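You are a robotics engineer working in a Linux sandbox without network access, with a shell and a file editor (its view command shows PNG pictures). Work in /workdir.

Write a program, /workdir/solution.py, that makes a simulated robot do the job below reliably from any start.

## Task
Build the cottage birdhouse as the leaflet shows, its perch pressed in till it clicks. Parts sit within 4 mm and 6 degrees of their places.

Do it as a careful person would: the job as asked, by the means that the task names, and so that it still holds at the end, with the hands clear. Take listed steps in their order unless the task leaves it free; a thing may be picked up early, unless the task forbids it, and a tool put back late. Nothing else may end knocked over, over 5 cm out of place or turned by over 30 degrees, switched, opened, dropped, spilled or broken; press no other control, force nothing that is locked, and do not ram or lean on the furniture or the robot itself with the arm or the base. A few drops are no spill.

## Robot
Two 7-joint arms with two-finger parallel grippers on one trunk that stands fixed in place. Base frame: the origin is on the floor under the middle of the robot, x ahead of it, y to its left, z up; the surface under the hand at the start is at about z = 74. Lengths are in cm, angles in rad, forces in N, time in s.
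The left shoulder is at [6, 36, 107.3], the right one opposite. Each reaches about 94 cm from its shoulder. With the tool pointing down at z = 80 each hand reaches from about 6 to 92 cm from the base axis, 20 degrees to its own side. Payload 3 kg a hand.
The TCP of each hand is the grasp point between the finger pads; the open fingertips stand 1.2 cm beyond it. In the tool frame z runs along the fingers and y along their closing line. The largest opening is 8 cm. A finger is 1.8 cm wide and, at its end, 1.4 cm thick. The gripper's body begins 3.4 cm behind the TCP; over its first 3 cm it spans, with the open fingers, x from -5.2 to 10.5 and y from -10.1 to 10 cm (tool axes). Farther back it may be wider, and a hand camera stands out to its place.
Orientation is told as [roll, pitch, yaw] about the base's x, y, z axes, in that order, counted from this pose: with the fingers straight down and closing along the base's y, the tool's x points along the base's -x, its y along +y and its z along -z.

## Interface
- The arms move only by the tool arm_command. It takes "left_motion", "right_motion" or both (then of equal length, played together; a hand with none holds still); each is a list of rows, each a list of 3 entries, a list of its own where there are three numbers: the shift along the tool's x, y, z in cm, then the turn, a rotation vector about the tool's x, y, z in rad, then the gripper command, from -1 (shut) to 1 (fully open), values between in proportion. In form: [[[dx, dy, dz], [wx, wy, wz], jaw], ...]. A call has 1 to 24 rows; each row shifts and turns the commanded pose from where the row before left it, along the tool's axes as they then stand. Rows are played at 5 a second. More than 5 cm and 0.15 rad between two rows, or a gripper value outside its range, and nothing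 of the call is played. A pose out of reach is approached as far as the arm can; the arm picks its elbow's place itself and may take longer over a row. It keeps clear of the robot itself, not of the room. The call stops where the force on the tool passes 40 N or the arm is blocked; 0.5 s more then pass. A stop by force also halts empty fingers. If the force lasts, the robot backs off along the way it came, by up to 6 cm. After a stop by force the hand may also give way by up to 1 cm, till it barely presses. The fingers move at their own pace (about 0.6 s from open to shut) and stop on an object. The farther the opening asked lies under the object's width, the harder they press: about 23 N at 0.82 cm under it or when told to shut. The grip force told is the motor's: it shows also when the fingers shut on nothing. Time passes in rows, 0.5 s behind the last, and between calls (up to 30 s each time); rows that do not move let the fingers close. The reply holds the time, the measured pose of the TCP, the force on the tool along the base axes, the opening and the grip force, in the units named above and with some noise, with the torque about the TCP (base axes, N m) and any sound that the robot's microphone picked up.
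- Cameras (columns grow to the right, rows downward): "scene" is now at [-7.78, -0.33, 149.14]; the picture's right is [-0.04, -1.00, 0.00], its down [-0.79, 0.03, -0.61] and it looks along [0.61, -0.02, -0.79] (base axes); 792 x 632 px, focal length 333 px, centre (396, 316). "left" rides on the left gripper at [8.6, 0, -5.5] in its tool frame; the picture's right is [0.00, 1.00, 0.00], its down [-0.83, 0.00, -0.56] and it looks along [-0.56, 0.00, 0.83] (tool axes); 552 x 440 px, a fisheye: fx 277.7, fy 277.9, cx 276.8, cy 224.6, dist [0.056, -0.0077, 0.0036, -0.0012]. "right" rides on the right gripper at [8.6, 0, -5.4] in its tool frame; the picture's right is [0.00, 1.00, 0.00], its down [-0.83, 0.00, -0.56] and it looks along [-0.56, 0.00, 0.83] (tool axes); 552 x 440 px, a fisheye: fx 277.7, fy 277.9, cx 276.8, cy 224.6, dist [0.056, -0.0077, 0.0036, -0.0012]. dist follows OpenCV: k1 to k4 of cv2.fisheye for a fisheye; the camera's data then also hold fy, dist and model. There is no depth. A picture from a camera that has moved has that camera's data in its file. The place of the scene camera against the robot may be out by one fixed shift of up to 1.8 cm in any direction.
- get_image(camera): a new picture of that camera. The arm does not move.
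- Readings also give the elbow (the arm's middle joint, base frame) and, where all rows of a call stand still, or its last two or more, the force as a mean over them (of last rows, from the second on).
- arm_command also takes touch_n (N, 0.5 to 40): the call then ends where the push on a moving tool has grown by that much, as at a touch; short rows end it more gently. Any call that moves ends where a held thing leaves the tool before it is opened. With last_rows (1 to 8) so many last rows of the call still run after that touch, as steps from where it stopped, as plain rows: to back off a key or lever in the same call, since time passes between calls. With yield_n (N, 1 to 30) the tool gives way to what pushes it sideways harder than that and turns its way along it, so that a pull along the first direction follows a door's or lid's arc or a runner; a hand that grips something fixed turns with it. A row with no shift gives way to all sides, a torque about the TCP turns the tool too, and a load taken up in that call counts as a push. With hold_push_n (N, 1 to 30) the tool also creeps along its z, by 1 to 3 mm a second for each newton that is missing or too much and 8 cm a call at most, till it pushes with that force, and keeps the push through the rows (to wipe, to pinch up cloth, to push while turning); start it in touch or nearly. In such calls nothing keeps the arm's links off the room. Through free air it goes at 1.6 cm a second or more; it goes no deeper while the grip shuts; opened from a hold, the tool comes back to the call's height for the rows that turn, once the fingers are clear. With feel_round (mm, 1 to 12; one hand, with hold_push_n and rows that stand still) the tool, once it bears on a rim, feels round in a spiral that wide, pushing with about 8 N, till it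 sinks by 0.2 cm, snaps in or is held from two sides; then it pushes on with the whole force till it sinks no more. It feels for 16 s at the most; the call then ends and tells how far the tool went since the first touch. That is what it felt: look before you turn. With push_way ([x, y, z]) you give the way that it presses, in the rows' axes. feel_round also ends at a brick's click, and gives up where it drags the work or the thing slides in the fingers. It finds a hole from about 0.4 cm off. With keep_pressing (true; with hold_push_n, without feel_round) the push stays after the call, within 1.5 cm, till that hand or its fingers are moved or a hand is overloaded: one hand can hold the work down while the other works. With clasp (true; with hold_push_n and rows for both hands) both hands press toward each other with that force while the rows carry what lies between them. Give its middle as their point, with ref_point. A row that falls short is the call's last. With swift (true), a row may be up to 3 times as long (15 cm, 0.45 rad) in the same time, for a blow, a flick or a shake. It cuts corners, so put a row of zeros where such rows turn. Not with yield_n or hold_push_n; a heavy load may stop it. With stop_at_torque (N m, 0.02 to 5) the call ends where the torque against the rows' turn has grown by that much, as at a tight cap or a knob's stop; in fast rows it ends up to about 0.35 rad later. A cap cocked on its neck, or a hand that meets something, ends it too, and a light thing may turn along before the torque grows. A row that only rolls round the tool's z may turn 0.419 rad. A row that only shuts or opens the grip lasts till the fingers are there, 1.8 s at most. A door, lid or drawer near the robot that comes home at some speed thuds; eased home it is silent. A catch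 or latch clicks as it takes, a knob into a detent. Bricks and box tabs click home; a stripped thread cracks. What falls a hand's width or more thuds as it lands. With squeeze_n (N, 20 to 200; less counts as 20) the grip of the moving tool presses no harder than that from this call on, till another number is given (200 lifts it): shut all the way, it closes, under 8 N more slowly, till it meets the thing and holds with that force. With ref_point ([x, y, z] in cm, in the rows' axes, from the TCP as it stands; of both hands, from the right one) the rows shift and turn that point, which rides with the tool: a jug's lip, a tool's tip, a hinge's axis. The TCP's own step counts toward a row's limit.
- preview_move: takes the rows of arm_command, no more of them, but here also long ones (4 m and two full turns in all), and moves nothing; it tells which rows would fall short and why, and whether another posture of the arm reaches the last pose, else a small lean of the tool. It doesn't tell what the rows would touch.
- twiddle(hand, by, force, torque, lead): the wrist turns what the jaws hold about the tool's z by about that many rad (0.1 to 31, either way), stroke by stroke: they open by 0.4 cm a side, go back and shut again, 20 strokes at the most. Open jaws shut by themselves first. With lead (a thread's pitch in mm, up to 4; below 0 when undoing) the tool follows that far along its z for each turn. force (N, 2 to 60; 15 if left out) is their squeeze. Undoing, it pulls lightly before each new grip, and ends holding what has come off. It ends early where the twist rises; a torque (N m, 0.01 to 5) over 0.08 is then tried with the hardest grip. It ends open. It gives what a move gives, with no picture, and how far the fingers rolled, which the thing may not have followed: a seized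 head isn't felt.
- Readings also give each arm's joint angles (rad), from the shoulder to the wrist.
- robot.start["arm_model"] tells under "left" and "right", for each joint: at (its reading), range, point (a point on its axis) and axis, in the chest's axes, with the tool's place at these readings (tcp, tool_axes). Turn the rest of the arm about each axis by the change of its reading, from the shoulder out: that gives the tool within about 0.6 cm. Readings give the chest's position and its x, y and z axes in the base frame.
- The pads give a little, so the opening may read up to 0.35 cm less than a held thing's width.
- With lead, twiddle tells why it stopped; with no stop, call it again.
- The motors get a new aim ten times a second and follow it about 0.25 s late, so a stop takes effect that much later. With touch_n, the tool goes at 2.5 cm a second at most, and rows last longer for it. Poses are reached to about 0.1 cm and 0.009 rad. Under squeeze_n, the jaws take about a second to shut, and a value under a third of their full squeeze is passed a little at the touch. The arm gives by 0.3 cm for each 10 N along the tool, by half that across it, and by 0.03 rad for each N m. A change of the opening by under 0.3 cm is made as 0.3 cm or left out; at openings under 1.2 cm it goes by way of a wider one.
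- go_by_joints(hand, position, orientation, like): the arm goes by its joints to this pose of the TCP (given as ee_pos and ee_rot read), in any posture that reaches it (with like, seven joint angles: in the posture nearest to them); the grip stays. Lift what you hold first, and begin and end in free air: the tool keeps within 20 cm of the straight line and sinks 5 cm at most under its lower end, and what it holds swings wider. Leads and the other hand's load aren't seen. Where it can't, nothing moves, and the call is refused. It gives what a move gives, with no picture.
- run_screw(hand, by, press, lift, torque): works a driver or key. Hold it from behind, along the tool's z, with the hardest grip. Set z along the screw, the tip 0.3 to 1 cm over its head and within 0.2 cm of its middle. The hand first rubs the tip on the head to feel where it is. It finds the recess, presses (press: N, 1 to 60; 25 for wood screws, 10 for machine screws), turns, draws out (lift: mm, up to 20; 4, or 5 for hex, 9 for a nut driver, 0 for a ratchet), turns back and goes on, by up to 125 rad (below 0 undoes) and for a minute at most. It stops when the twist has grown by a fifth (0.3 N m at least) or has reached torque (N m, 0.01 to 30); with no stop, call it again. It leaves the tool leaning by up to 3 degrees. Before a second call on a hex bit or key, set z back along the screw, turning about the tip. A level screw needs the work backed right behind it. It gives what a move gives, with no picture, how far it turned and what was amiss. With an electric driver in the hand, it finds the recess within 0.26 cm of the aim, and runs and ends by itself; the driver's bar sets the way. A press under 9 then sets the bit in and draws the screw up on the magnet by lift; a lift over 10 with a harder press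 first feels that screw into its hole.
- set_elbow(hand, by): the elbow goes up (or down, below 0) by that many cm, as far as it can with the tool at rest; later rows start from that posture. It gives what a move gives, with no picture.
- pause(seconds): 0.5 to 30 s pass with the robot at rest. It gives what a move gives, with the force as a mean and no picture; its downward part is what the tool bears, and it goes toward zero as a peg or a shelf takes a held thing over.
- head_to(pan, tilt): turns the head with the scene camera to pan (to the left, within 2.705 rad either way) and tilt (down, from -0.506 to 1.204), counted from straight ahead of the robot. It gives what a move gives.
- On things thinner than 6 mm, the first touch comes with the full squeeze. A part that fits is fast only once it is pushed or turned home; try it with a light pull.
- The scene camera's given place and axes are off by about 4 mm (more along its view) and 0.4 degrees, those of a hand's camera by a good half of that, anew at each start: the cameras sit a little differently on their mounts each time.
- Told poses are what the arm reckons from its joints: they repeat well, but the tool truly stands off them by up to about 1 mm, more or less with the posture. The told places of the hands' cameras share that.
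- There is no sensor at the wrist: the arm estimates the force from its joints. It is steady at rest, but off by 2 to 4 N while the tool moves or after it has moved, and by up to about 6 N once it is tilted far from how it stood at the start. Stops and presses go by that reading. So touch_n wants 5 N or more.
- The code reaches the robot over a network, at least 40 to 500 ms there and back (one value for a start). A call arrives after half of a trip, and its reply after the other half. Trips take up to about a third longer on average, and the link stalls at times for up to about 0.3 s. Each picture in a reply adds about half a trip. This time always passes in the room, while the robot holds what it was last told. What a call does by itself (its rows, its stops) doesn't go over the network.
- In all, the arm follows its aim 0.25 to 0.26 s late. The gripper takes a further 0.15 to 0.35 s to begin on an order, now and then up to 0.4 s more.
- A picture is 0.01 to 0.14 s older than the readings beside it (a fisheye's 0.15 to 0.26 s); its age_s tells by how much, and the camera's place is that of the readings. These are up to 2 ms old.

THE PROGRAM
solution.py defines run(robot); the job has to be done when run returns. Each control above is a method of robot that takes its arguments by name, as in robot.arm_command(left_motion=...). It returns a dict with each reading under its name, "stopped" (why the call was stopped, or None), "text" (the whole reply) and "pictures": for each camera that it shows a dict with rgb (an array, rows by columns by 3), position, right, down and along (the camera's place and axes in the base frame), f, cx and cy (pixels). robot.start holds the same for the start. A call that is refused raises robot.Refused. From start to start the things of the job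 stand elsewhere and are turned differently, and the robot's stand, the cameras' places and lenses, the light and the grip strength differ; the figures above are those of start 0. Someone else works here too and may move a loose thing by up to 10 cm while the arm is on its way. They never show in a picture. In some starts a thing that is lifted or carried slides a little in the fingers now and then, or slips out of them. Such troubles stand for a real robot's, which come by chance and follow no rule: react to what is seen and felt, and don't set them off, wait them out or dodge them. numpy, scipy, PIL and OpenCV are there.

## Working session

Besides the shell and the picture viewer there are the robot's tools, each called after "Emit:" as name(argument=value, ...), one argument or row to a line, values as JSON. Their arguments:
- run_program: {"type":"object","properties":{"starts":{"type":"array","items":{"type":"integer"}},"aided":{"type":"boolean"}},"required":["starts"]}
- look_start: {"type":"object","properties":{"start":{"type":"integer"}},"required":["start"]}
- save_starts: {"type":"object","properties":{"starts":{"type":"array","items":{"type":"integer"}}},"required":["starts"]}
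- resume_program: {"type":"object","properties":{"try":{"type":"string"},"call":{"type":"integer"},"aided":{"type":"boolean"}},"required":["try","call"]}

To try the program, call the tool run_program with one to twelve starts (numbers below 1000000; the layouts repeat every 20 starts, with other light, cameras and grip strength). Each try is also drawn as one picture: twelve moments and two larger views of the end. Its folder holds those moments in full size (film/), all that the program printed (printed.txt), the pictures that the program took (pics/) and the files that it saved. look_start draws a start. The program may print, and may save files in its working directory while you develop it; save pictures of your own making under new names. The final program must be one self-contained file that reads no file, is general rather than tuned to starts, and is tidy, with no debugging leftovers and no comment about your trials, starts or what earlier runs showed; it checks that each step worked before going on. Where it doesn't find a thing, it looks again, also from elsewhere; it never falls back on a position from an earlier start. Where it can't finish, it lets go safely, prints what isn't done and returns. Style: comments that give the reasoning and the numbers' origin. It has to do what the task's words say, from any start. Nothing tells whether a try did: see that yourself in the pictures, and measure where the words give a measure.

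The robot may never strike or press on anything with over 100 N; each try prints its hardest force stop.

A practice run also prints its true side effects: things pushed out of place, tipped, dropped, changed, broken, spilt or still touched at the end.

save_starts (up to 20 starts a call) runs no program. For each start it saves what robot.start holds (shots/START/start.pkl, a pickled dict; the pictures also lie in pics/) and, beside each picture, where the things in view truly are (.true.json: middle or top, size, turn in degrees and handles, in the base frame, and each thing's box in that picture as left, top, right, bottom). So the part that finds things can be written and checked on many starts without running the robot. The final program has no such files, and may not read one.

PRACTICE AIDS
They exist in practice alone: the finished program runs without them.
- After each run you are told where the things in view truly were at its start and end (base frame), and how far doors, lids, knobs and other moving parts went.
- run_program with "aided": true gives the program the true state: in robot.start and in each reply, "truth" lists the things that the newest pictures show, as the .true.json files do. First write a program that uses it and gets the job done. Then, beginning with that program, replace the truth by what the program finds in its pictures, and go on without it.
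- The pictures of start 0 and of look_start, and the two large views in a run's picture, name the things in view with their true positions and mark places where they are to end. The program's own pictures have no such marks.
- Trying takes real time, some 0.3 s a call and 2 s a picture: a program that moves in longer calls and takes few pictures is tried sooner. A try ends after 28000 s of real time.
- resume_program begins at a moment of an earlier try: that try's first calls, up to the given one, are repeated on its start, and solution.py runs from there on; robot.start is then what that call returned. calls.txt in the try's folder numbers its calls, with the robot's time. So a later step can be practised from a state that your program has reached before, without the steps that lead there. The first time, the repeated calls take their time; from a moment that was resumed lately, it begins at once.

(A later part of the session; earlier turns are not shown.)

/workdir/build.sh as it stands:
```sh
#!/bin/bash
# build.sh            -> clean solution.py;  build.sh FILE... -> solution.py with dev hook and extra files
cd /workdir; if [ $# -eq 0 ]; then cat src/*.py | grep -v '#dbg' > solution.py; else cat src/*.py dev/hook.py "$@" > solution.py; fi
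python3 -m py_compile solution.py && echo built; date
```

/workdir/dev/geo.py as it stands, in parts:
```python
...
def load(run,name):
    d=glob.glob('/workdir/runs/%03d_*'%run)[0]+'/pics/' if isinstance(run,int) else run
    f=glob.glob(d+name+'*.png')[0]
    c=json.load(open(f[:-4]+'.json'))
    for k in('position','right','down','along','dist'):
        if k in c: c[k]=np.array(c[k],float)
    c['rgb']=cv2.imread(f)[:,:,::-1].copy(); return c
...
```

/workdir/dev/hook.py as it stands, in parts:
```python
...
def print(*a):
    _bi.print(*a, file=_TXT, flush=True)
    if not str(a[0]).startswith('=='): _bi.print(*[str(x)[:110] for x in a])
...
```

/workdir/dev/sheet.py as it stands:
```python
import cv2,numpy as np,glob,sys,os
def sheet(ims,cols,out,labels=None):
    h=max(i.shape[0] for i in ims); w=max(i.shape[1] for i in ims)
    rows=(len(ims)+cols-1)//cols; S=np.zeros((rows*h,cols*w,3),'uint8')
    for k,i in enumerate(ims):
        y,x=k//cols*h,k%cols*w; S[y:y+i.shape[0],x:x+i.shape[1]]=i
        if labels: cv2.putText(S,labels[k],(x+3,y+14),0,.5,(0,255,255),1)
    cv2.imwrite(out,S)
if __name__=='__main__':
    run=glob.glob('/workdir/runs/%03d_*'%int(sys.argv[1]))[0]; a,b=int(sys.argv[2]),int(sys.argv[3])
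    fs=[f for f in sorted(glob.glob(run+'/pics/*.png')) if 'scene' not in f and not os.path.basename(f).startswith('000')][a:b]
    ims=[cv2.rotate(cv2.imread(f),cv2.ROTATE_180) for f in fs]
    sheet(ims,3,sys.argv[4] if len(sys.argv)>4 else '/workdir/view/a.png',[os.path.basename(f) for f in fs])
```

View /workdir/runs/050_start384/film.png

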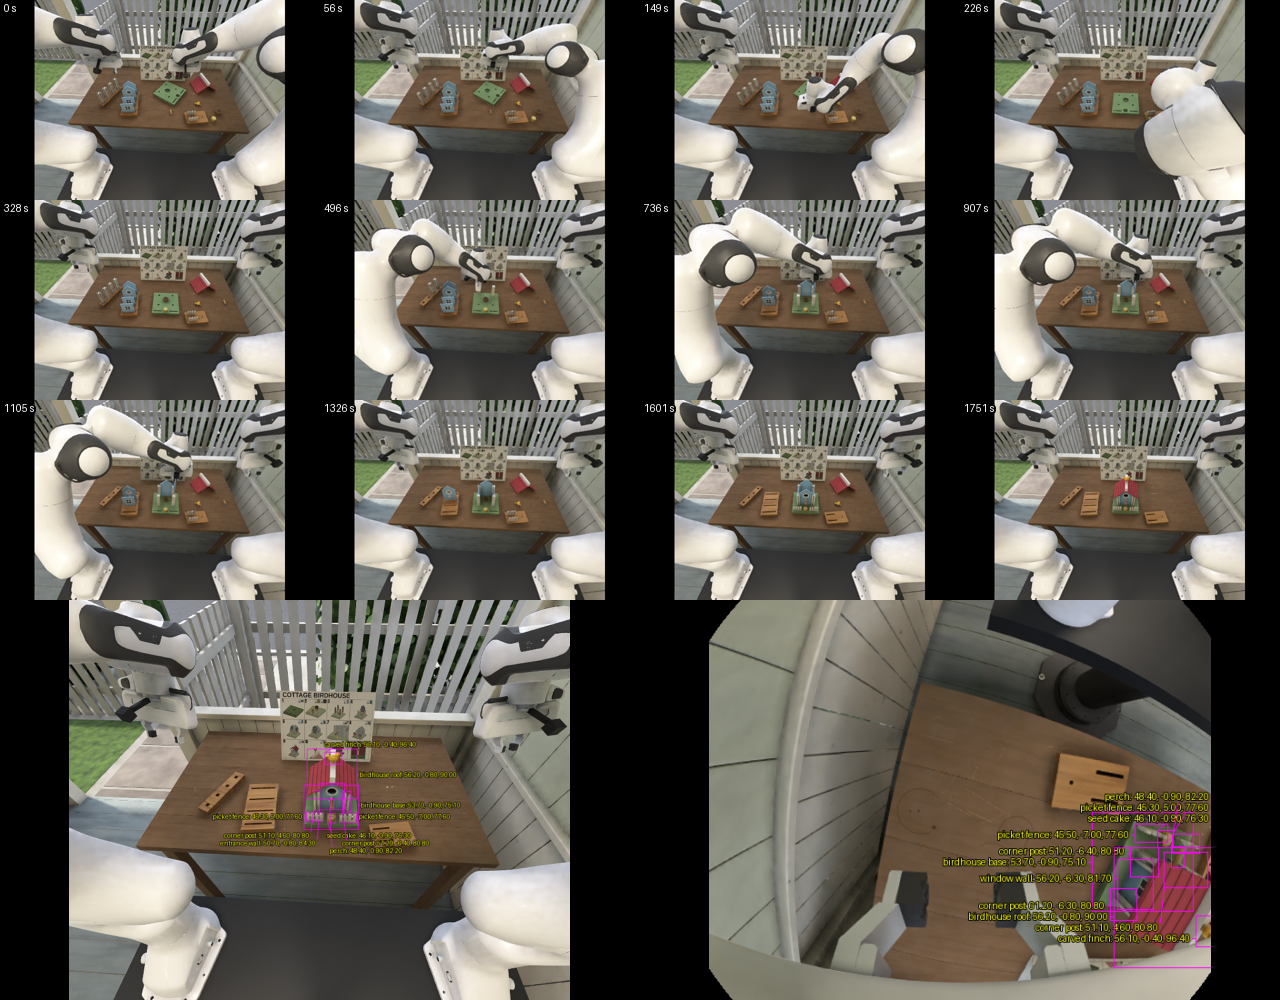

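View /workdir/runs/050_start389/film.png

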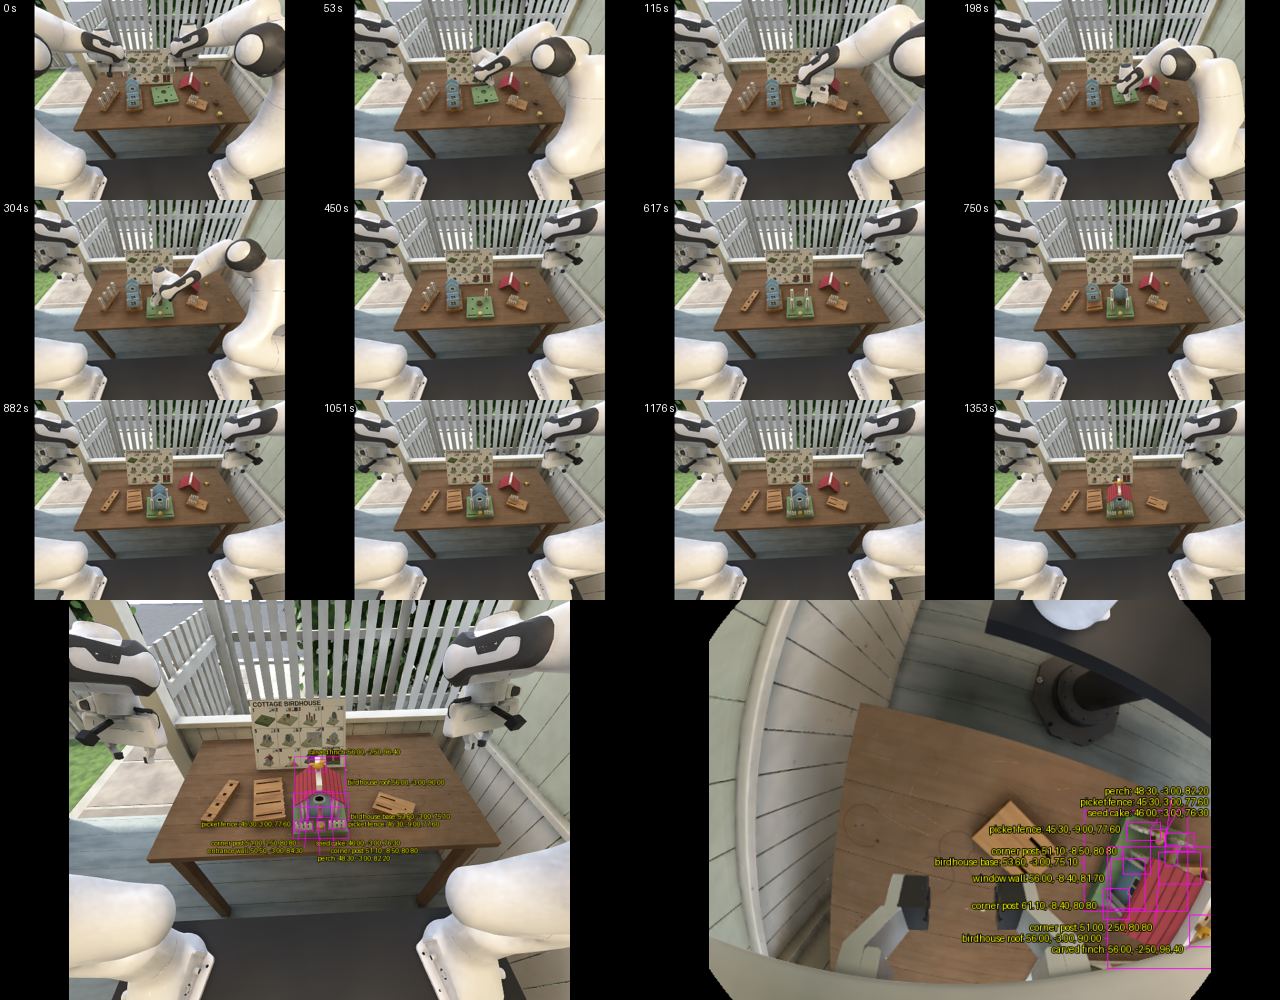

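View /workdir/runs/050_start394/film.png

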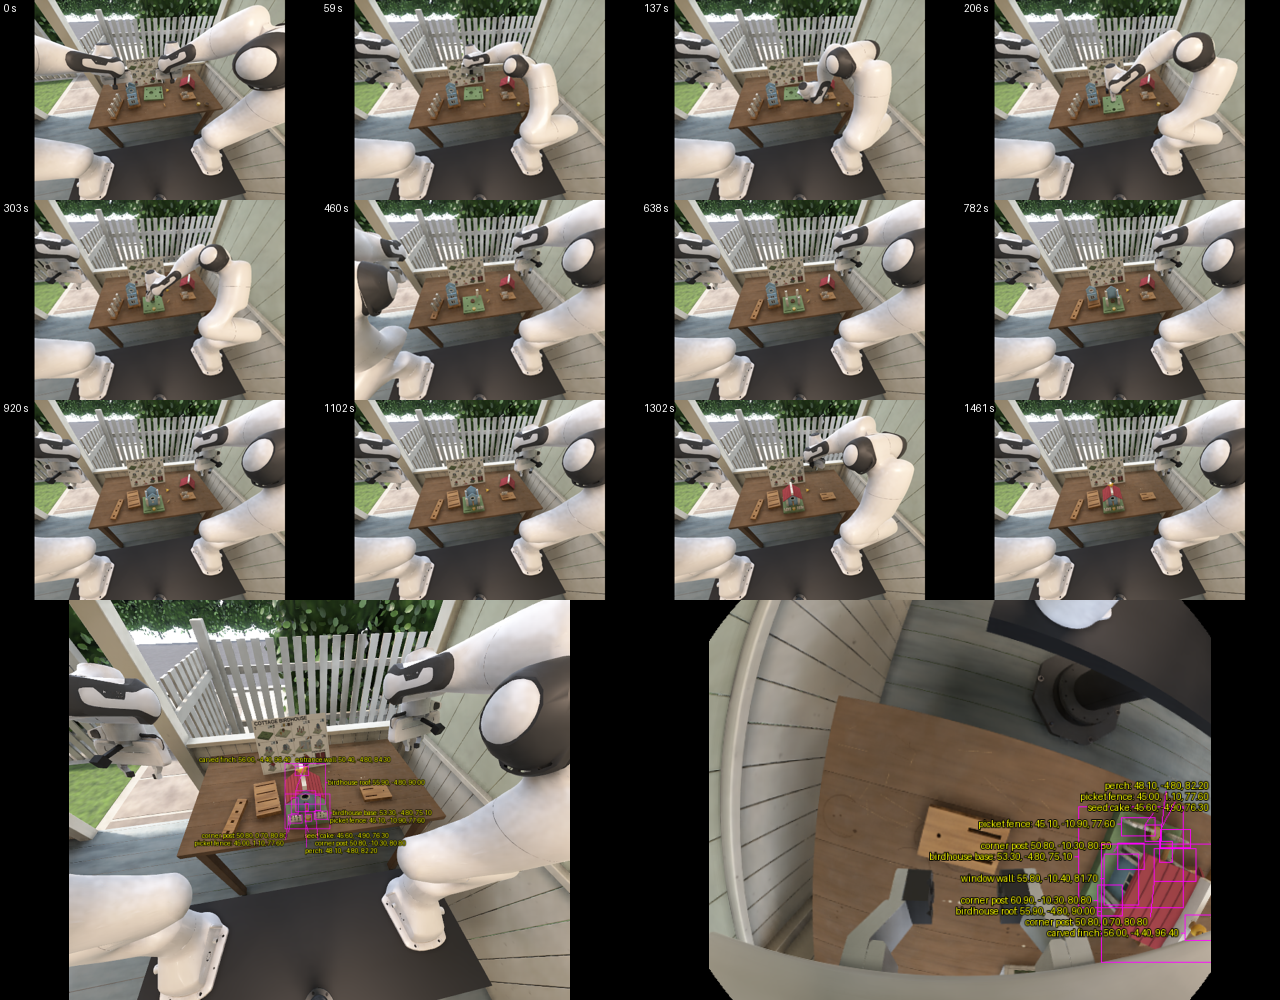

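```bash
cd /workdir && ls runs/050_start384/pics | wc -l; ls runs/050_start384/pics | head -8; ls runs/050_start384/pics | tail -4; grep get_image runs/050_start384/calls.txt | awk '{print NR": "$1" "$2}' | sed -n '70,175p' | paste - - - - - -; head -3 runs/050_start384/calls.txt; cat dev/tools.py | head -60
```

```text
388
000_left.json
000_left.png
000_right.json
000_right.png
000_scene.json
000_scene.png
006_scene.json
006_scene.png
995_scene.json
995_scene.png
999_right.json
999_right.png
70: 369 725.5	71: 373 730.3	72: 378 738.3	73: 382 742.6	74: 387 749.5	75: 392 756.9
76: 395 759.6	77: 400 767.2	78: 403 770.0	79: 408 777.5	80: 411 780.2	81: 415 786.6
82: 418 789.3	83: 423 796.9	84: 426 799.5	85: 432 809.3	86: 435 812.0	87: 440 819.5
88: 443 822.3	89: 447 828.7	90: 450 831.4	91: 455 839.1	92: 458 841.8	93: 464 851.5
94: 467 854.2	95: 472 861.8	96: 475 864.5	97: 481 874.1	98: 484 876.9	99: 489 884.7
100: 492 887.4	101: 498 897.2	102: 501 899.9	103: 507 909.6	104: 510 912.3	105: 516 922.1
106: 519 924.8	107: 524 932.6	108: 527 935.3	109: 533 945.3	110: 536 948.0	111: 541 956.5
112: 544 959.4	113: 550 969.2	114: 553 971.9	115: 559 981.8	116: 562 984.5	117: 568 996.6
118: 572 1001.0	119: 576 1005.7	120: 582 1015.3	121: 588 1025.3	122: 594 1035.1	123: 600 1044.8
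124: 606 1054.8	125: 612 1064.6	126: 615 1067.3	127: 621 1076.9	128: 624 1079.6	129: 630 1089.5
130: 634 1093.8	131: 637 1096.5	132: 643 1106.3	133: 646 1109.0	134: 651 1117.6	135: 654 1120.4
136: 660 1130.0	137: 663 1132.7	138: 669 1142.5	139: 672 1145.1	140: 677 1154.3	141: 680 1157.0
142: 685 1165.6	143: 688 1168.3	144: 694 1178.0	145: 698 1181.7	146: 704 1191.6	147: 707 1194.3
148: 713 1204.3	149: 716 1207.0	150: 722 1216.8	151: 725 1219.5	152: 729 1224.4	153: 739 1247.2
154: 744 1258.9	155: 748 1268.2	156: 759 1288.8	157: 763 1293.4	158: 773 1316.2	159: 777 1326.5
160: 781 1336.1	161: 791 1353.1	162: 795 1357.9	163: 805 1380.4	164: 809 1388.3	165: 813 1396.0
166: 824 1423.2	167: 832 1441.5	168: 836 1448.3	169: 853 1473.0	170: 858 1485.0	171: 863 1497.8
172: 873 1515.5	173: 877 1520.3	174: 883 1531.8	175: 887 1541.5		
1 1.6 s arm_command
2 4.0 s arm_command
3 5.6 s arm_command
import sys,glob,pickle,json,os,time
sys.path.insert(0,'/workdir/dev')
from geo import load,rect
from sheet import sheet
for _f in sorted(glob.glob('/workdir/src/*.py')): exec(compile(open(_f).read(),_f,'exec'))
np.set_printoptions(precision=3,suppress=True,linewidth=160)
def draw(sightings,poses=None,k=3,pad=25,gain=1.2,rot=True):
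    s0=sightings[0]; uv=np.vstack([s.uv for s in sightings])
    h,w=s0.view.rgb.shape[:2]
    if len(uv)==0: uv=np.array([[0,0],[w,h]])
    x0,y0=np.maximum(uv.min(0)-pad,0).astype(int); x1,y1=np.minimum(uv.max(0)+pad,[w,h]).astype(int)
    if k>20: k=k/max(x1-x0,y1-y0)
    im=np.clip(s0.view.rgb[y0:y1,x0:x1,::-1]*gain,0,255).astype('uint8'); im=cv2.resize(im,None,fx=k,fy=k,interpolation=cv2.INTER_CUBIC)
    for i,s in enumerate(sightings):
        p=s.uv if poses is None else s.view.pixels(carry(poses[i],s.points))
        if not hasattr(s,'seen'): continue
        m=((p-s.seen)*s.normal).sum(1)
        for q,f,e in zip(p,s.found,m):
            c=(0,255,0) if f and abs(e)<.5 else (0,200,255) if f and abs(e)<1 else (0,0,255)
            cv2.circle(im,tuple(np.round(((q-[x0,y0]+.5)*k-.5)*16).astype(int)),16,c,-1,cv2.LINE_AA,4)
    return cv2.rotate(im,cv2.ROTATE_180) if rot and s0.view.dist is not None else im
def rundir(run,start=None): return glob.glob('/workdir/runs/%03d_start%s'%(run,'*' if start is None else start))[0]
_LOADED=[]
class LazyView(View):
    def __init__(s,pic,f):
        View.__init__(s,dict(pic,rgb=np.ones((2,2,3)))); s.file=f; del s.rgb,s.light
    def __getattr__(s,k):
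        if k not in ('rgb','light'): raise AttributeError(k)
        s.rgb=cv2.imread(s.file)[:,:,::-1].astype(np.float32); s.light=(s.rgb/s.rgb.mean())**2.2; _LOADED.append(s)
        if len(_LOADED)>45:
            o=_LOADED.pop(0); del o.rgb,o.light; o.channels={}; o.search=None
        return s.__dict__[k]
def views(run,start=None,mounts=None,only=None):
    d=rundir(run,start); L=pickle.load(open(d+'/views.pkl','rb'))
    fs=[f for f in glob.glob(d+'/pics/*.png') if 'scene' not in f and not os.path.basename(f).startswith('000')]
    fs.sort(key=lambda f:int(os.path.basename(f).split('_')[0])); fs=fs[len(fs)-len(L):] if len(fs)>len(L) else fs
    out=[]
    for i,(l,f) in enumerate(zip(L,fs)):
        if only is not None and not only(i,l): out.append(None); continue
        v=LazyView(l['pic'],f); m=l['mount'] if mounts is None else mounts[l['side']]
        v.tool=v.pose@inv(CAMERA); v.tool[:3,3]=l['pose'][:3,3]; v.pose=v.tool@CAMERA@(np.eye(4) if m is None else m); v.screens=[(fingers(round(l['opening'],1)),v.tool),(PALM,v.tool)]
        v.log=l; v.file=f; v.side=l['side']; v.n=len(out); out.append(v)
    return out
def truth(start):
    t=json.load(open(f'/workdir/shots/{start%20}/pics/000_scene.true.json'))['things']; o={}
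    for x in t:
        n=x['name'].split()[-1] if 'wall' not in x['name'] else x['name'].split()[0]; c=x['centre']; F=lambda z:flat(c[0],c[1],z,x['yaw']*DEG)
        T={'base':F(76.2),'plug':F(74),'cake':F(74),'post':F(76.1),'window':F(74.8),'gable':F(74.8),'entrance':F(74.8)@shift(0,.45,0),'fence':F(74.6),'roof':F(84),
           'finch':F(74.9)@turn(X,90*DEG)@shift(.1,0,-1.4),'perch':F(74.6)@shift(0,1.5,0)}[n]
        if n=='finch' and x['tilt']<80: T=F(c[2])@turn(Y,x['tilt']*DEG)@shift(.1,0,-1.4)
        o.setdefault(n,[]).append(T)
    return o
def ortho(v,T,xr,yr,ppc=20,gain=1.3,tick=1):
    xs=np.arange(xr[0],xr[1],1/ppc); ys=np.arange(yr[1],yr[0],-1/ppc); XX,YY=np.meshgrid(xs,ys)
    uv=v.project(carry(T,np.stack([XX,YY,0*XX],-1))).astype('float32')
    im=np.clip(cv2.remap(v.rgb[:,:,::-1].copy(),uv[...,0],uv[...,1],cv2.INTER_CUBIC)*gain,0,255).astype('uint8')
    if tick:
        for x in np.arange(np.ceil(xr[0]/tick)*tick,xr[1],tick):
            u=int(round((x-xr[0])*ppc)); cv2.putText(im,'%g'%x,(u+1,10),0,.35,(0,255,255),1)
            for y in np.arange(np.ceil(yr[0]/tick)*tick,yr[1],tick): cv2.drawMarker(im,(u,int(round((yr[1]-y)*ppc))),(255,255,0),cv2.MARKER_CROSS,3)
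```

```bash
cd /workdir && cat > /tmp/v384.py <<'E'
import glob,os,cv2,json,numpy as np
fs=sorted(glob.glob('runs/050_start384/pics/*_left.png'),key=lambda f:int(os.path.basename(f).split('_')[0]))
print([int(os.path.basename(f).split('_')[0]) for f in fs])
print(json.load(open(fs[5][:-4]+'.json')))
E
python3 /tmp/v384.py; sed -n '378,402p;560,620p;722,732p' runs/050_start384/calls.txt | paste - - - -
```

```text
[0, 8, 56, 193, 197, 202, 205, 210, 216, 220, 228, 239, 243, 246, 252, 261, 272, 276, 279, 284, 290, 296, 304, 315, 319, 325, 332, 344, 348, 354, 361, 372, 376, 380, 390, 397, 408, 412, 418, 422, 427, 432, 435, 440, 443, 449, 452, 456, 459, 464, 467, 473, 476, 482, 485, 489, 492, 497, 500, 506, 509, 515, 518, 524, 527, 532, 535, 541, 544, 551, 554, 560, 563, 568, 571, 577, 580, 586, 589, 595, 598, 604, 607, 617, 621, 627, 633, 639, 645, 652, 658, 661, 667, 670, 676, 680, 683, 690, 693, 698, 701, 707, 710, 716, 719, 724, 727, 733, 736, 742, 746, 752, 755, 761, 764, 770, 773, 777, 788, 797, 808, 812, 822, 831, 841, 845, 855]
{'position': [49.24, 5.26, 97.12], 'right': [0.8656, 0.5008, -0.0016], 'down': [0.4728, -0.8163, 0.3318], 'along': [0.1648, -0.288, -0.9434], 'f': 277.7, 'cx': 276.8, 'cy': 224.6, 'fy': 277.9, 'dist': [0.056, -0.0077, 0.0036, -0.0012], 'model': 'fisheye', 'age_s': 0.214}
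378 738.3 s get_image	379 740.4 s arm_command	380 741.4 s arm_command	381 742.5 s pause
382 742.6 s get_image	383 744.2 s arm_command	384 746.7 s arm_command	385 748.3 s arm_command
386 749.4 s pause	387 749.5 s get_image	388 751.0 s arm_command	389 754.1 s arm_command
390 755.7 s arm_command	391 756.8 s pause	392 756.9 s get_image	393 758.5 s arm_command
394 759.5 s pause	395 759.6 s get_image	396 761.2 s arm_command	397 764.4 s arm_command
398 766.0 s arm_command	399 767.1 s pause	400 767.2 s get_image	401 768.7 s arm_command
402 769.9 s pause	560 983.3 s arm_command	561 984.4 s pause	562 984.5 s get_image
563 986.1 s arm_command	564 989.5 s arm_command	565 991.4 s arm_command	566 993.2 s arm_command
567 996.5 s arm_command	568 996.6 s get_image	569 997.9 s arm_command	570 999.8 s arm_command
571 1000.9 s pause	572 1001.0 s get_image	573 1003.5 s arm_command	574 1004.5 s arm_command
575 1005.6 s pause	576 1005.7 s get_image	577 1007.2 s arm_command	578 1010.6 s arm_command
579 1012.2 s arm_command	580 1014.1 s arm_command	581 1015.2 s pause	582 1015.3 s get_image
583 1016.8 s arm_command	584 1020.2 s arm_command	585 1022.3 s arm_command	586 1024.1 s arm_command
587 1025.2 s pause	588 1025.3 s get_image	589 1026.8 s arm_command	590 1030.2 s arm_command
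591 1032.1 s arm_command	592 1034.0 s arm_command	593 1035.0 s pause	594 1035.1 s get_image
595 1036.6 s arm_command	596 1040.0 s arm_command	597 1041.8 s arm_command	598 1043.6 s arm_command
599 1044.7 s pause	600 1044.8 s get_image	601 1046.3 s arm_command	602 1049.8 s arm_command
603 1051.8 s arm_command	604 1053.6 s arm_command	605 1054.7 s pause	606 1054.8 s get_image
607 1056.3 s arm_command	608 1059.7 s arm_command	609 1061.6 s arm_command	610 1063.4 s arm_command
611 1064.5 s pause	612 1064.6 s get_image	613 1066.0 s arm_command	614 1067.2 s pause
615 1067.3 s get_image	616 1068.8 s arm_command	617 1072.2 s arm_command	618 1073.9 s arm_command
619 1075.7 s arm_command	620 1076.8 s pause	722 1216.8 s get_image	723 1218.3 s arm_command
724 1219.4 s pause	725 1219.5 s get_image	726 1222.2 s arm_command	727 1223.2 s arm_command
728 1224.3 s pause	729 1224.4 s get_image	730 1225.9 s arm_command	731 1229.3 s arm_command
732 1232.7 s arm_command			
```

```bash
cd /workdir && cat > /tmp/v384.py <<'E'
import glob,os,cv2,json,numpy as np
ims=[]
for n in (422,427,432,464,524,607,617,621,680,752,770,773):
    f=f'runs/050_start384/pics/{n}_left'; j=json.load(open(f+'.json')); print(n,j['position'],j['right'],j['along'])
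    im=cv2.imread(f+'.png')[130:440,110:440]; im=cv2.rotate(cv2.resize(im,None,fx=1.2,fy=1.2,interpolation=cv2.INTER_CUBIC),cv2.ROTATE_180); cv2.putText(im,str(n),(5,20),0,.6,(0,255,255),2); ims.append(im)
cv2.imwrite('/tmp/s384.png',np.vstack([np.hstack(ims[k:k+4]) for k in (0,4,8)]))
E
python3 /tmp/v384.py
```

```text
422 [64.23, -6.34, 102.32] [0.0105, -0.9999, -0.0034] [-0.5663, -0.0032, -0.8242]
427 [64.27, -6.47, 102.26] [0.0108, -0.9999, -0.0034] [-0.5664, -0.0033, -0.8242]
432 [64.14, -6.39, 102.22] [0.0109, -0.9999, -0.0016] [-0.5668, -0.0049, -0.8239]
464 [64.1, -6.48, 102.32] [0.0106, -0.9999, -0.002] [-0.5629, -0.0044, -0.8265]
524 [64.26, -6.26, 102.33] [0.0146, -0.9999, -0.0011] [-0.5667, -0.0073, -0.8239]
607 [64.67, -6.38, 102.4] [0.0148, -0.9999, 0.0] [-0.5655, -0.0085, -0.8247]
617 [64.48, -6.39, 105.16] [0.0076, -1.0, 0.0009] [-0.5701, -0.0051, -0.8216]
621 [64.47, -6.41, 102.34] [0.0026, -1.0, 0.0006] [-0.5707, -0.0021, -0.8211]
680 [64.45, -6.47, 102.41] [0.0012, -1.0, 0.0006] [-0.567, -0.0012, -0.8238]
752 [64.7, -6.29, 102.42] [0.0131, -0.9999, 0.003] [-0.5653, -0.0099, -0.8249]
770 [64.47, -6.14, 102.51] [0.014, -0.9999, 0.0058] [-0.5634, -0.0126, -0.8262]
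773 [64.36, -6.5, 102.37] [0.0139, -0.9999, 0.0053] [-0.5635, -0.0123, -0.8261]
```

View /tmp/s384.png

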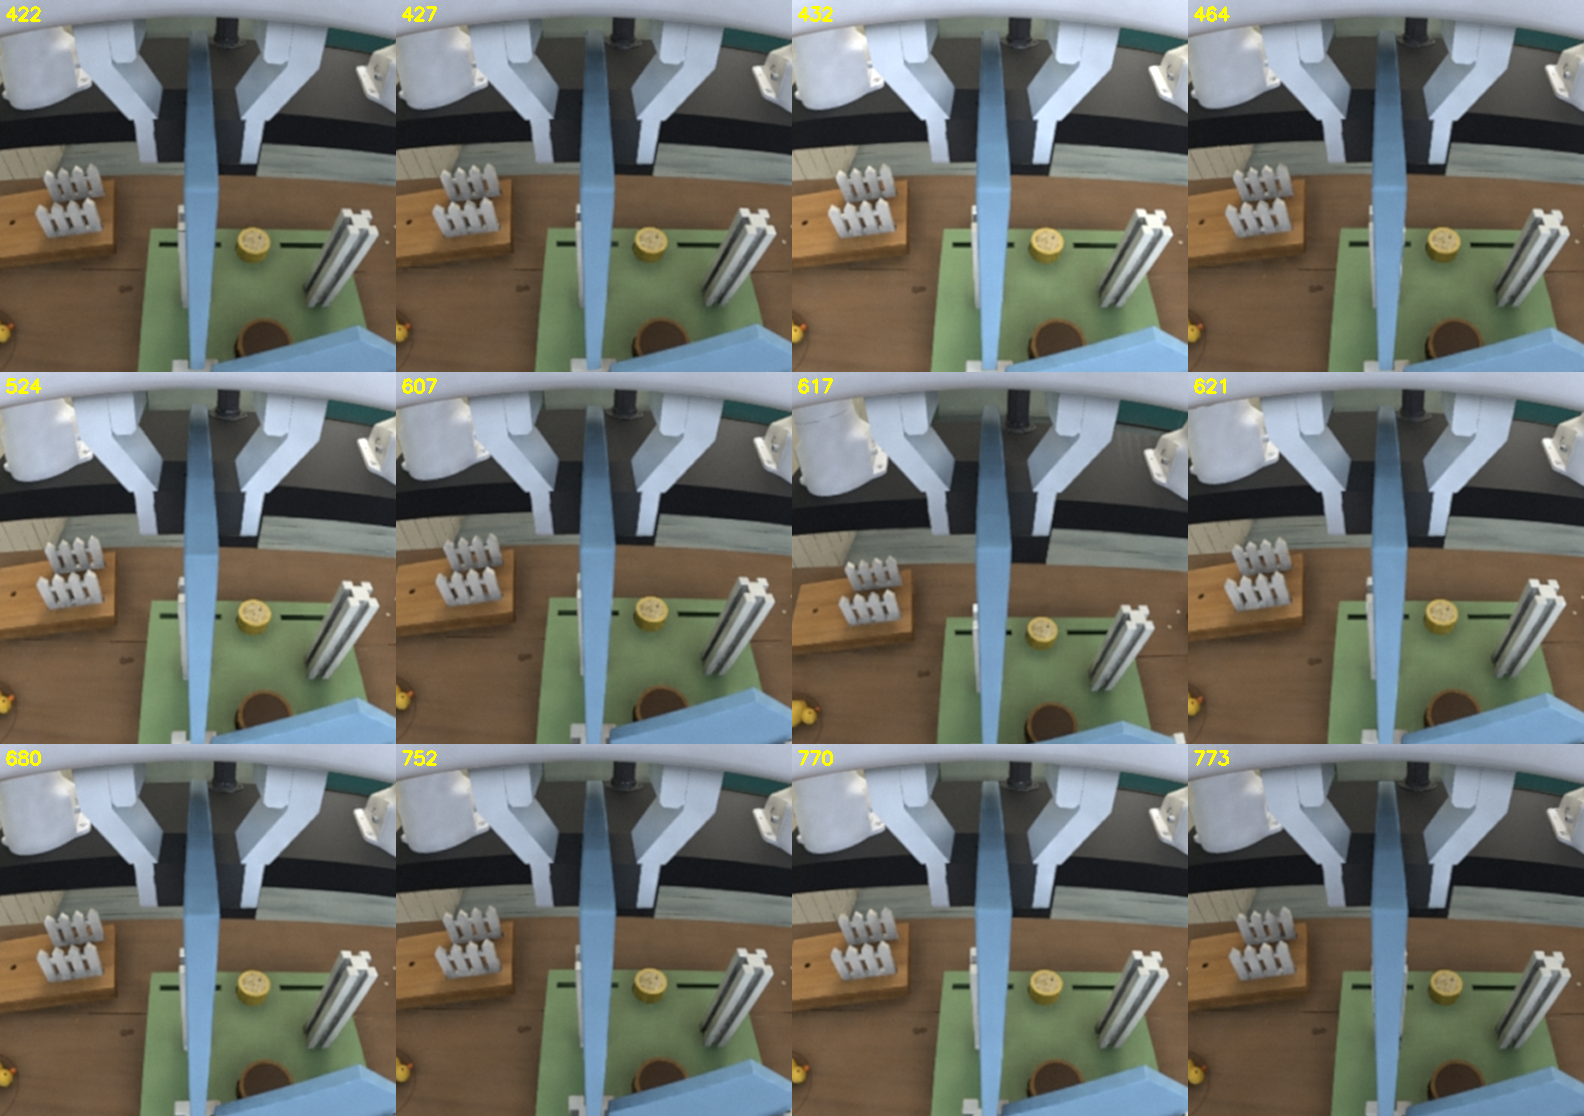

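```bash
cd /workdir && cp solution.py dev/solution_050.py && rm -rf dev/src_050 && cp -r src dev/src_050 && cat dev/mk.py && cat dev/hook.py | head -120
```

```text
# mk.py [-f STEP RUNDIR] [-t STEP] [extra files]: dev build; with -f prints the call to resume from
import sys,pickle,base64,subprocess,glob
a=sys.argv[1:]; out=''
if '-f' in a:
    k=a.index('-f'); step,run=a[k+1:k+3]; del a[k:k+3]
    d=glob.glob('/workdir/runs/%s*'%run)[0]; s=[v for k,v in pickle.load(open(d+'/states.pkl','rb')).items() if step in k][0]
    out+=f'_FROM={step!r}; _CALL0={s["call"]}; _STATE={base64.b64encode(pickle.dumps(s["state"]))!r}\n'
    print('resume',d.split('/')[-1],'call',s['call'],[l for l in open(d+'/calls.txt') if l.startswith('%d '%s['call'])])
if '-t' in a:
    k=a.index('-t'); out+=f'_TO={a[k+1]!r}\n'; del a[k:k+2]
open('/workdir/dev/_cfg.py','w').write(out)
subprocess.run(['/workdir/build.sh','dev/_cfg.py',*a])


# ---- development hook: records every view, saves the state after each step, resumes
import pickle as _pk, base64 as _b64, traceback as _tb, time as _time
_LOG = []; _CALLS = []
import builtins as _bi
_TXT = open('log.txt', 'w')
def dbg(*a): _bi.print('   .', *a, file=_TXT, flush=True)
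def print(*a):
    _bi.print(*a, file=_TXT, flush=True)
    if not str(a[0]).startswith('=='): _bi.print(*[str(x)[:110] for x in a])
_SHAPES = {s.name: s for s in globals().values() if isinstance(s, Shape)}
_JOB = []
def _state(job):
    ix = lambda h: None if h is None else h.side if isinstance(h, Arm) else job.things.index(h)
    extra = {k: v for k, v in job.__dict__.items() if k not in ('robot', 'things', 'left', 'right', 'arms', 'base', 'taken') and not callable(v)}
    return dict(things=[(t.name, t.local.copy(), ix(t.holder)) for t in job.things], extra=extra, seats=[t.seat for t in job.things],
                arms=[dict(aim=a.aim.copy(), jaw=a.jaw, calibrated=a.calibrated, width=a.width, mount=a.mount, load=ix(a.load)) for a in job.arms])
def _restore(job, st):
    job.things = [Thing(_SHAPES[n], T) for n, T, _ in st['things']]
    ob = lambda h: None if h is None else getattr(job, h) if isinstance(h, str) else job.things[h]
    for t, (_, _, h) in zip(job.things, st['things']): t.holder = ob(h)
    for t, T in zip(job.things, st.get('seats', ())): t.seat = T
    for a, d in zip(job.arms, st['arms']): a.__dict__.update(d, load=ob(d['load']))
    job.__dict__.update(st['extra']); job.base = (job.every(BASE) or [None])[0]
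class _Robot:
    def __init__(s, r): s.r, s.n, s.start, s.last = r, 0, r.start, r.start
    def __getattr__(s, k):
        if k == 'Refused': return s.r.Refused
        def f(**a):
            s.n += 1; s.last = getattr(s.r, k)(**a)
            if k == 'get_image': s.image = s.last
            else: _CALLS.append((s.n, k, a, {q: x for q, x in s.last.items() if q not in ('pictures', 'truth') and (q != 'text' or k != 'arm_command' or len(x) < 3000)}))
            t = s.last.get('text', '')
            if s.last.get('stopped') or 'sound' in t.lower() or 'heard' in t.lower():
                dbg('call', s.n, k, 'stopped:', s.last.get('stopped'), '|', [l[:150] for l in t.split('\n') if ('sound' in l.lower() or 'heard' in l.lower()) and 'truth' not in l])
            return s.last
        return f
_look0 = Arm.look
def _look(self):
    v = _look0(self); r = self.robot.image
    v.n = len(_LOG); v.truth = r.get('truth')
    _LOG.append(dict(side=self.side, pic={k: x for k, x in r['pictures'][self.side].items() if k != 'rgb'}, opening=self.opening, mount=self.mount,
                     aim=self.aim, pose=self.pose, call=self.robot.n, truth=v.truth, state=_state(_JOB[0]) if _JOB else None))
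    return v
Arm.look = _look
def _save(): _pk.dump(_LOG, open('views.pkl', 'wb')); _pk.dump(_CALLS, open('calls.pkl', 'wb'))
np.set_printoptions(precision=3, suppress=True, linewidth=160)
_FROM, _TO, _STATE, _CALL0 = None, None, None, 0
def _dev_run(robot):
    robot = _Robot(robot)
    robot.n = _CALL0
    job = Job(robot); _JOB.append(job); states = {}
    if _STATE: _restore(job, _pk.loads(_b64.b64decode(_STATE)))
    steps = job.steps(); names = [n for n, _ in steps]
    ix = lambda k: [i for i, n in enumerate(names) if k in n][0]; lo = ix(_FROM) if _FROM else 0; hi = ix(_TO) + 1 if _TO else len(names)
    def wrap_step(name, action):
        def f():
            print('==', name, 'call', robot.n, 'clock', job.left.reply['clock'], job.right.reply['clock'], 'cpu', round(_time.process_time()))
            if name not in states and robot.n:
                job.left.reply = job.right.reply = robot.pause(seconds=0.5)
                states[name] = dict(call=robot.n, state=_state(job)); _pk.dump(states, open('states.pkl', 'wb'))
            action()
        return name, f
    try:
        steps = [wrap_step(*s) for s in steps[lo:hi]]
        if hi < len(names): steps.append(wrap_step(names[hi], lambda: None))
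        if hasattr(job, 'work'): job.work(steps)
        else:
            for _, f in steps: f()
    except Exception:
        _bi.print(_tb.format_exc()[-900:])
    finally: _save()
def run(robot): _dev_run(robot)
```

```bash
cd /workdir && python3 dev/mk.py -t "window wall 2"
```

```text
built
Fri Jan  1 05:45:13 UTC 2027
```

Emit:
run_program(
  starts=[384],
  aided=true,
)

```text
start 384: the program ran to its end; ended at 888 s after 448 calls; force stops 0; side effects: none; picture: runs/051_start384/film.png
truly, at the start (base frame, cm): birdhouse base middle [65.0, -4.3, 75.1], turned -33.0 degrees; nest plug middle [46.6, -39.9, 75.5], turned -77.0 degrees; seed cake middle [40.0, -34.8, 75.5], turned 83.0 degrees; corner post middle [50.4, 47.5, 80.8], turned -113.0 degrees; corner post middle [55.7, 45.3, 80.8], turned -113.0 degrees; corner post middle [61.1, 43.0, 80.8], turned -113.0 degrees; corner post middle [66.4, 40.8, 80.8], turned -113.0 degrees; window wall middle [42.3, 25.5, 80.3], turned -84.0 degrees; window wall middle [48.2, 26.1, 80.3], turned -84.0 degrees; entrance wall middle [53.8, 26.7, 82.9], turned -84.0 degrees; gable wall middle [59.9, 27.4, 82.9], turned -84.0 degrees; picket fence middle [37.9, -20.0, 77.4], turned -81.0 degrees; picket fence middle [43.0, -19.2, 77.4], turned -81.0 degrees; birdhouse roof middle [75.1, -33.3, 79.0], turned -72.0 degrees; carved finch middle [54.4, -27.3, 74.9], turned 137.0 degrees; perch middle [45.1, -5.1, 74.6], turned -81.0 degrees
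truly, at the end (base frame, cm): birdhouse base middle [52.9, -1.0, 75.1], turned -90.0 degrees; nest plug middle [55.5, -1.0, 76.3], turned -29.0 degrees; seed cake middle [45.2, -1.1, 76.3], turned 177.0 degrees; corner post middle [60.5, -6.5, 80.8], turned -180.0 degrees; corner post middle [60.4, 4.5, 80.8], turned -179.0 degrees; corner post middle [50.5, -6.5, 80.8], turned -178.0 degrees; corner post middle [50.4, 4.4, 80.8], turned 90.0 degrees; window wall middle [55.5, -6.5, 81.7], turned -180.0 degrees; window wall middle [55.3, 4.4, 81.7], turned -180.0 degrees; entrance wall middle [53.8, 26.7, 82.9], turned -84.0 degrees; gable wall middle [60.4, -1.0, 84.3], turned -90.0 degrees; picket fence middle [37.9, -20.0, 77.4], turned -81.0 degrees; picket fence middle [43.0, -19.2, 77.4], turned -81.0 degrees; birdhouse roof middle [75.1, -33.3, 79.0], turned -72.0 degrees; carved finch middle [54.4, -27.3, 74.9], turned 137.0 degrees; perch middle [56.9, -48.1, 74.6], turned 90.0 degrees
nest plug: the nest plug has slipped out of the fingers
Not done: the click of the perch
```

```bash
cd /workdir && ./build.sh; sed -n '/== gable/,$p' runs/051_start384/log.txt | cut -c1-230; sed -n '/== nest plug/,/== corner post 1/p' runs/051_start384/log.txt | cut -c1-200 | head -30
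```

```text
built
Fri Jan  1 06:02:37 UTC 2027
== gable wall call 346 clock 681.5 623.1 cpu 61
   . plan gable wall left 1.6 0 [60.25  27.523 88.9  ] -84 -90
   . fit 55 | rack of the walls 0.54 -0.06 -0.24 -0.04 r 0 0 7
   . fit 55 | rack of the walls 0.56 0.20 -0.24 -0.04 r -1 0 -12
   . fit 55 | rack of the walls 0.90 0.07 -0.11 -0.03 r 0 0 0 | window wall 0.91 -0.08 -0.01 -0.01 r 6 -1 -2 | gable wall 0.20 -0.00 0.00 0.00 r 3 0 -1
   . locate 55 gable wall 0.93 0.97 [2.1  2.11] True
   . width gable wall 0.59 [-1.5 -1.9  1.1] 37.7
   . fit 56 | base 0.98 -0.01 -0.02 -0.02 r -1 0 0
   . fit 56 | gable wall 0.98 -0.00 -0.00 0.01 r 1 0 0 | base 0.98 0.00 -0.01 -0.02 r 0 0 0 | corner post 0.00 0.00 0.00 0.00 r 0 0 0 | corner post 1.00 -0.03 -0.00 -0.00 r 0 -1 -5
   . fit 57 | base 0.99 0.02 -0.02 -0.02 r -1 0 0
   . fit 57 | gable wall 0.99 -0.01 0.00 0.01 r 1 0 -1 | base 0.99 0.00 -0.00 -0.02 r -1 0 0 | corner post 0.00 0.00 0.00 0.00 r 0 0 0 | corner post 1.00 -0.04 0.00 -0.00 r 0 -1 -8
   . line_up [-0.001 -0.019 -0.02 ] [-0.001 -0.    -0.001]
   . call 373 arm_command stopped: stopped in row 12 (left hand): the force on the tool changed by as much as was asked; the commanded pose now lies on the row's line, as far along as the tool got | []
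   . left 0.03 [-0.7 -0.4  0.7]
   . rel [-0.123  0.042  0.045]
   . fit 58 | base 0.99 -0.01 0.06 -0.04 r -2 1 0
   . fit 58 | base 0.99 -0.01 -0.02 -0.01 r 0 0 0 | gable wall 1.00 -0.00 0.00 -0.00 r 0 0 2
   . locate 58 gable wall 1.0 0.82 [2.48] True
== window wall 1 call 377 clock 742.2 683.5 cpu 63
   . plan window wall left 4.0 0 [42.252 25.392 84.417] -84 -180
   . fit 59 | rack of the walls 0.49 -0.06 0.18 -0.02 r 0 0 1
   . fit 59 | rack of the walls 0.67 -0.06 -0.08 -0.03 r 0 0 1
   . fit 59 | rack of the walls 0.69 -0.01 0.08 -0.00 r 0 0 0 | window wall 1.00 0.02 0.00 -0.00 r 0 2 -1 | window wall 0.95 0.06 -0.02 -0.00 r -1 1 0 | entrance wall 0.97 0.07 -0.02 0.00 r -1 1 3
   . locate 59 window wall 1.0 0.95 [2.28 2.33] True
   . width window wall 0.59 [ 0.6 -0.5  1.2] 38.0
   . fit 60 | base 0.99 -0.01 0.00 -0.02 r -1 1 0
   . fit 60 | window wall 1.00 -0.03 -0.02 -0.01 r 0 0 -1 | base 0.99 -0.00 -0.00 -0.02 r 0 0 0 | corner post 1.00 -0.01 0.02 -0.00 r 0 0 -1 | corner post 0.00 0.00 0.00 0.00 r 0 0 0
   . fit 61 | base 1.00 0.06 0.05 0.01 r -1 0 0
   . fit 61 | window wall 1.00 -0.03 -0.02 -0.01 r 0 0 -1 | base 1.00 0.00 -0.01 0.01 r 0 0 0 | corner post 0.89 -0.01 -0.01 -0.00 r 0 0 -8 | corner post 0.00 0.00 0.00 0.00 r 0 0 0
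   . line_up [0.062 0.056 0.02 ] [-0.003 -0.     0.002]
   . call 406 arm_command stopped: stopped in row 10 (left hand): the force on the tool changed by as much as was asked; the commanded pose now lies on the row's line, as far along as the tool got | []
   . left 0.06 [-0.3 -1.4  1.6]
   . rel [-0.002  0.017  0.029]
   . fit 62 | base 0.95 -0.02 0.02 -0.05 r -2 0 5
   . fit 62 | base 1.00 -0.02 -0.01 -0.01 r 0 1 -5 | window wall 1.00 -0.04 0.00 0.00 r 0 -1 -3 | seed cake 0.59 0.02 -0.04 0.01 r 0 0 0
   . locate 62 window wall 1.0 0.78 [1.91] True
== window wall 2 call 410 clock 807.4 744.3 cpu 67
   . plan window wall left 10.6 0 [48.488 23.933 85.666] -84 -180
   . fit 63 | rack of the walls 0.80 -0.04 -0.09 -0.02 r 0 3 0
   . fit 63 | rack of the walls 0.80 -0.04 -0.09 -0.02 r 0 3 0
   . fit 63 | rack of the walls 0.79 -0.04 -0.00 -0.01 r 0 0 0 | window wall 0.97 -0.01 0.00 -0.00 r -5 0 0 | entrance wall 0.95 -0.01 0.01 -0.00 r -1 0 -3
   . locate 63 window wall 0.97 0.93 [2. 2.] True
   . width window wall 0.59 [ 0.3 -2.   4.4] 38.1
   . fit 64 | base 1.00 -0.00 -0.04 0.01 r 0 0 -1
   . fit 64 | window wall 0.83 -0.01 -0.02 -0.00 r 1 0 -1 | base 1.00 -0.00 0.00 0.01 r 0 0 0 | corner post 0.40 -0.03 -0.00 -0.00 r 0 0 -4 | corner post 0.00 0.00 0.00 0.00 r 0 0 0
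   . fit 65 | base 0.99 -0.00 -0.02 0.01 r 0 0 0
   . fit 65 | window wall 0.83 0.00 -0.02 0.00 r 1 0 -1 | base 0.99 -0.00 0.00 0.01 r 0 0 0 | corner post 0.35 -0.02 -0.00 -0.00 r 0 0 -7 | corner post 0.00 0.00 0.00 0.00 r 0 0 0
   . line_up [-0.019 -0.063  0.075] [0.005 0.001 0.002]
   . call 440 arm_command stopped: stopped in row 13 (left hand): the force on the tool changed by as much as was asked; the commanded pose now lies on the row's line, as far along as the tool got | []
   . left -0.13 [-0.1 -1.8  6.4]
   . rel [ 0.003  0.026 -0.126]
   . fit 66 | base 1.00 0.03 0.03 -0.06 r 0 1 -1
   . fit 66 | base 0.99 -0.00 -0.02 -0.01 r 0 0 0 | window wall 0.78 -0.02 0.02 -0.01 r 0 0 -2 | seed cake 0.00 0.00 0.00 0.00 r 0 0 0
   . locate 66 window wall 0.97 0.87 [1.56] True
== entrance wall call 444 clock 876.1 809.6 cpu 69
Not done: the click of the perch
== nest plug call 125 clock 206.0 262.3 cpu 40
   . plan nest plug right 3.6 3 [ 46.532 -40.01   76.85 ] -5 60
   . locate 20 nest plug 0.84 0.81 [2.47 1.93 2.46 1.93] True
   . width nest plug 4.26 [-0.6 -0.3  3.9] 37.7
   . call 141 arm_command stopped: stopped in row 2 (right hand): the held thing left the tool; the commanded pose is now the measured one | []
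nest plug: the nest plug has slipped out of the fingers
   . seek nest plug [21, 22, 23, 24] 0.85 0.67 (array([ 46.5, -39.9,  75.5]), array([-0.,  0.,  1.]), True)
== nest plug call 159 clock 263.8 322.9 cpu 46
   . plan nest plug right 3.5 3 [ 46.541 -39.889  76.831] 5 60
   . locate 25 nest plug 0.81 0.82 [2.46 1.83 2.42 1.83] True
   . width nest plug 4.28 [0.9 0.  3.1] 38.0
   . fit 26 | nest plug 0.67 0.01 0.02 0.04 r -1 0 0 | base 1.00 -0.00 0.00 -0.06 r 0 0 0
   . fit 27 | nest plug 0.75 0.04 0.02 0.02 r 0 -4 0 | base 1.00 -0.00 0.00 -0.04 r 0 0 0
   . line_up [0.043 0.011 0.024] [-0.002  0.003 -0.002]
   . call 185 arm_command stopped: stopped in row 19 (right hand): the force on the tool changed by as much as was asked; the commanded pose now lies on the row's line, as far along as the tool got | 
   . left -0.03 [ 0.5 -0.4  4. ]
   . rel [ 0.06  -0.009  0.036]
   . fit 28 | base 1.00 0.02 -0.02 -0.06 r 0 0 0
   . fit 28 | base 1.00 -0.00 0.00 -0.00 r 0 0 0 | seed cake 0.82 0.01 -0.07 0.01 r 0 0 2 | nest plug 0.98 -0.06 0.06 0.02 r 0 0 2
   . locate 28 nest plug 0.98 0.62 [2.43] True
== corner post 1 call 189 clock 263.8 381.7 cpu 48
```

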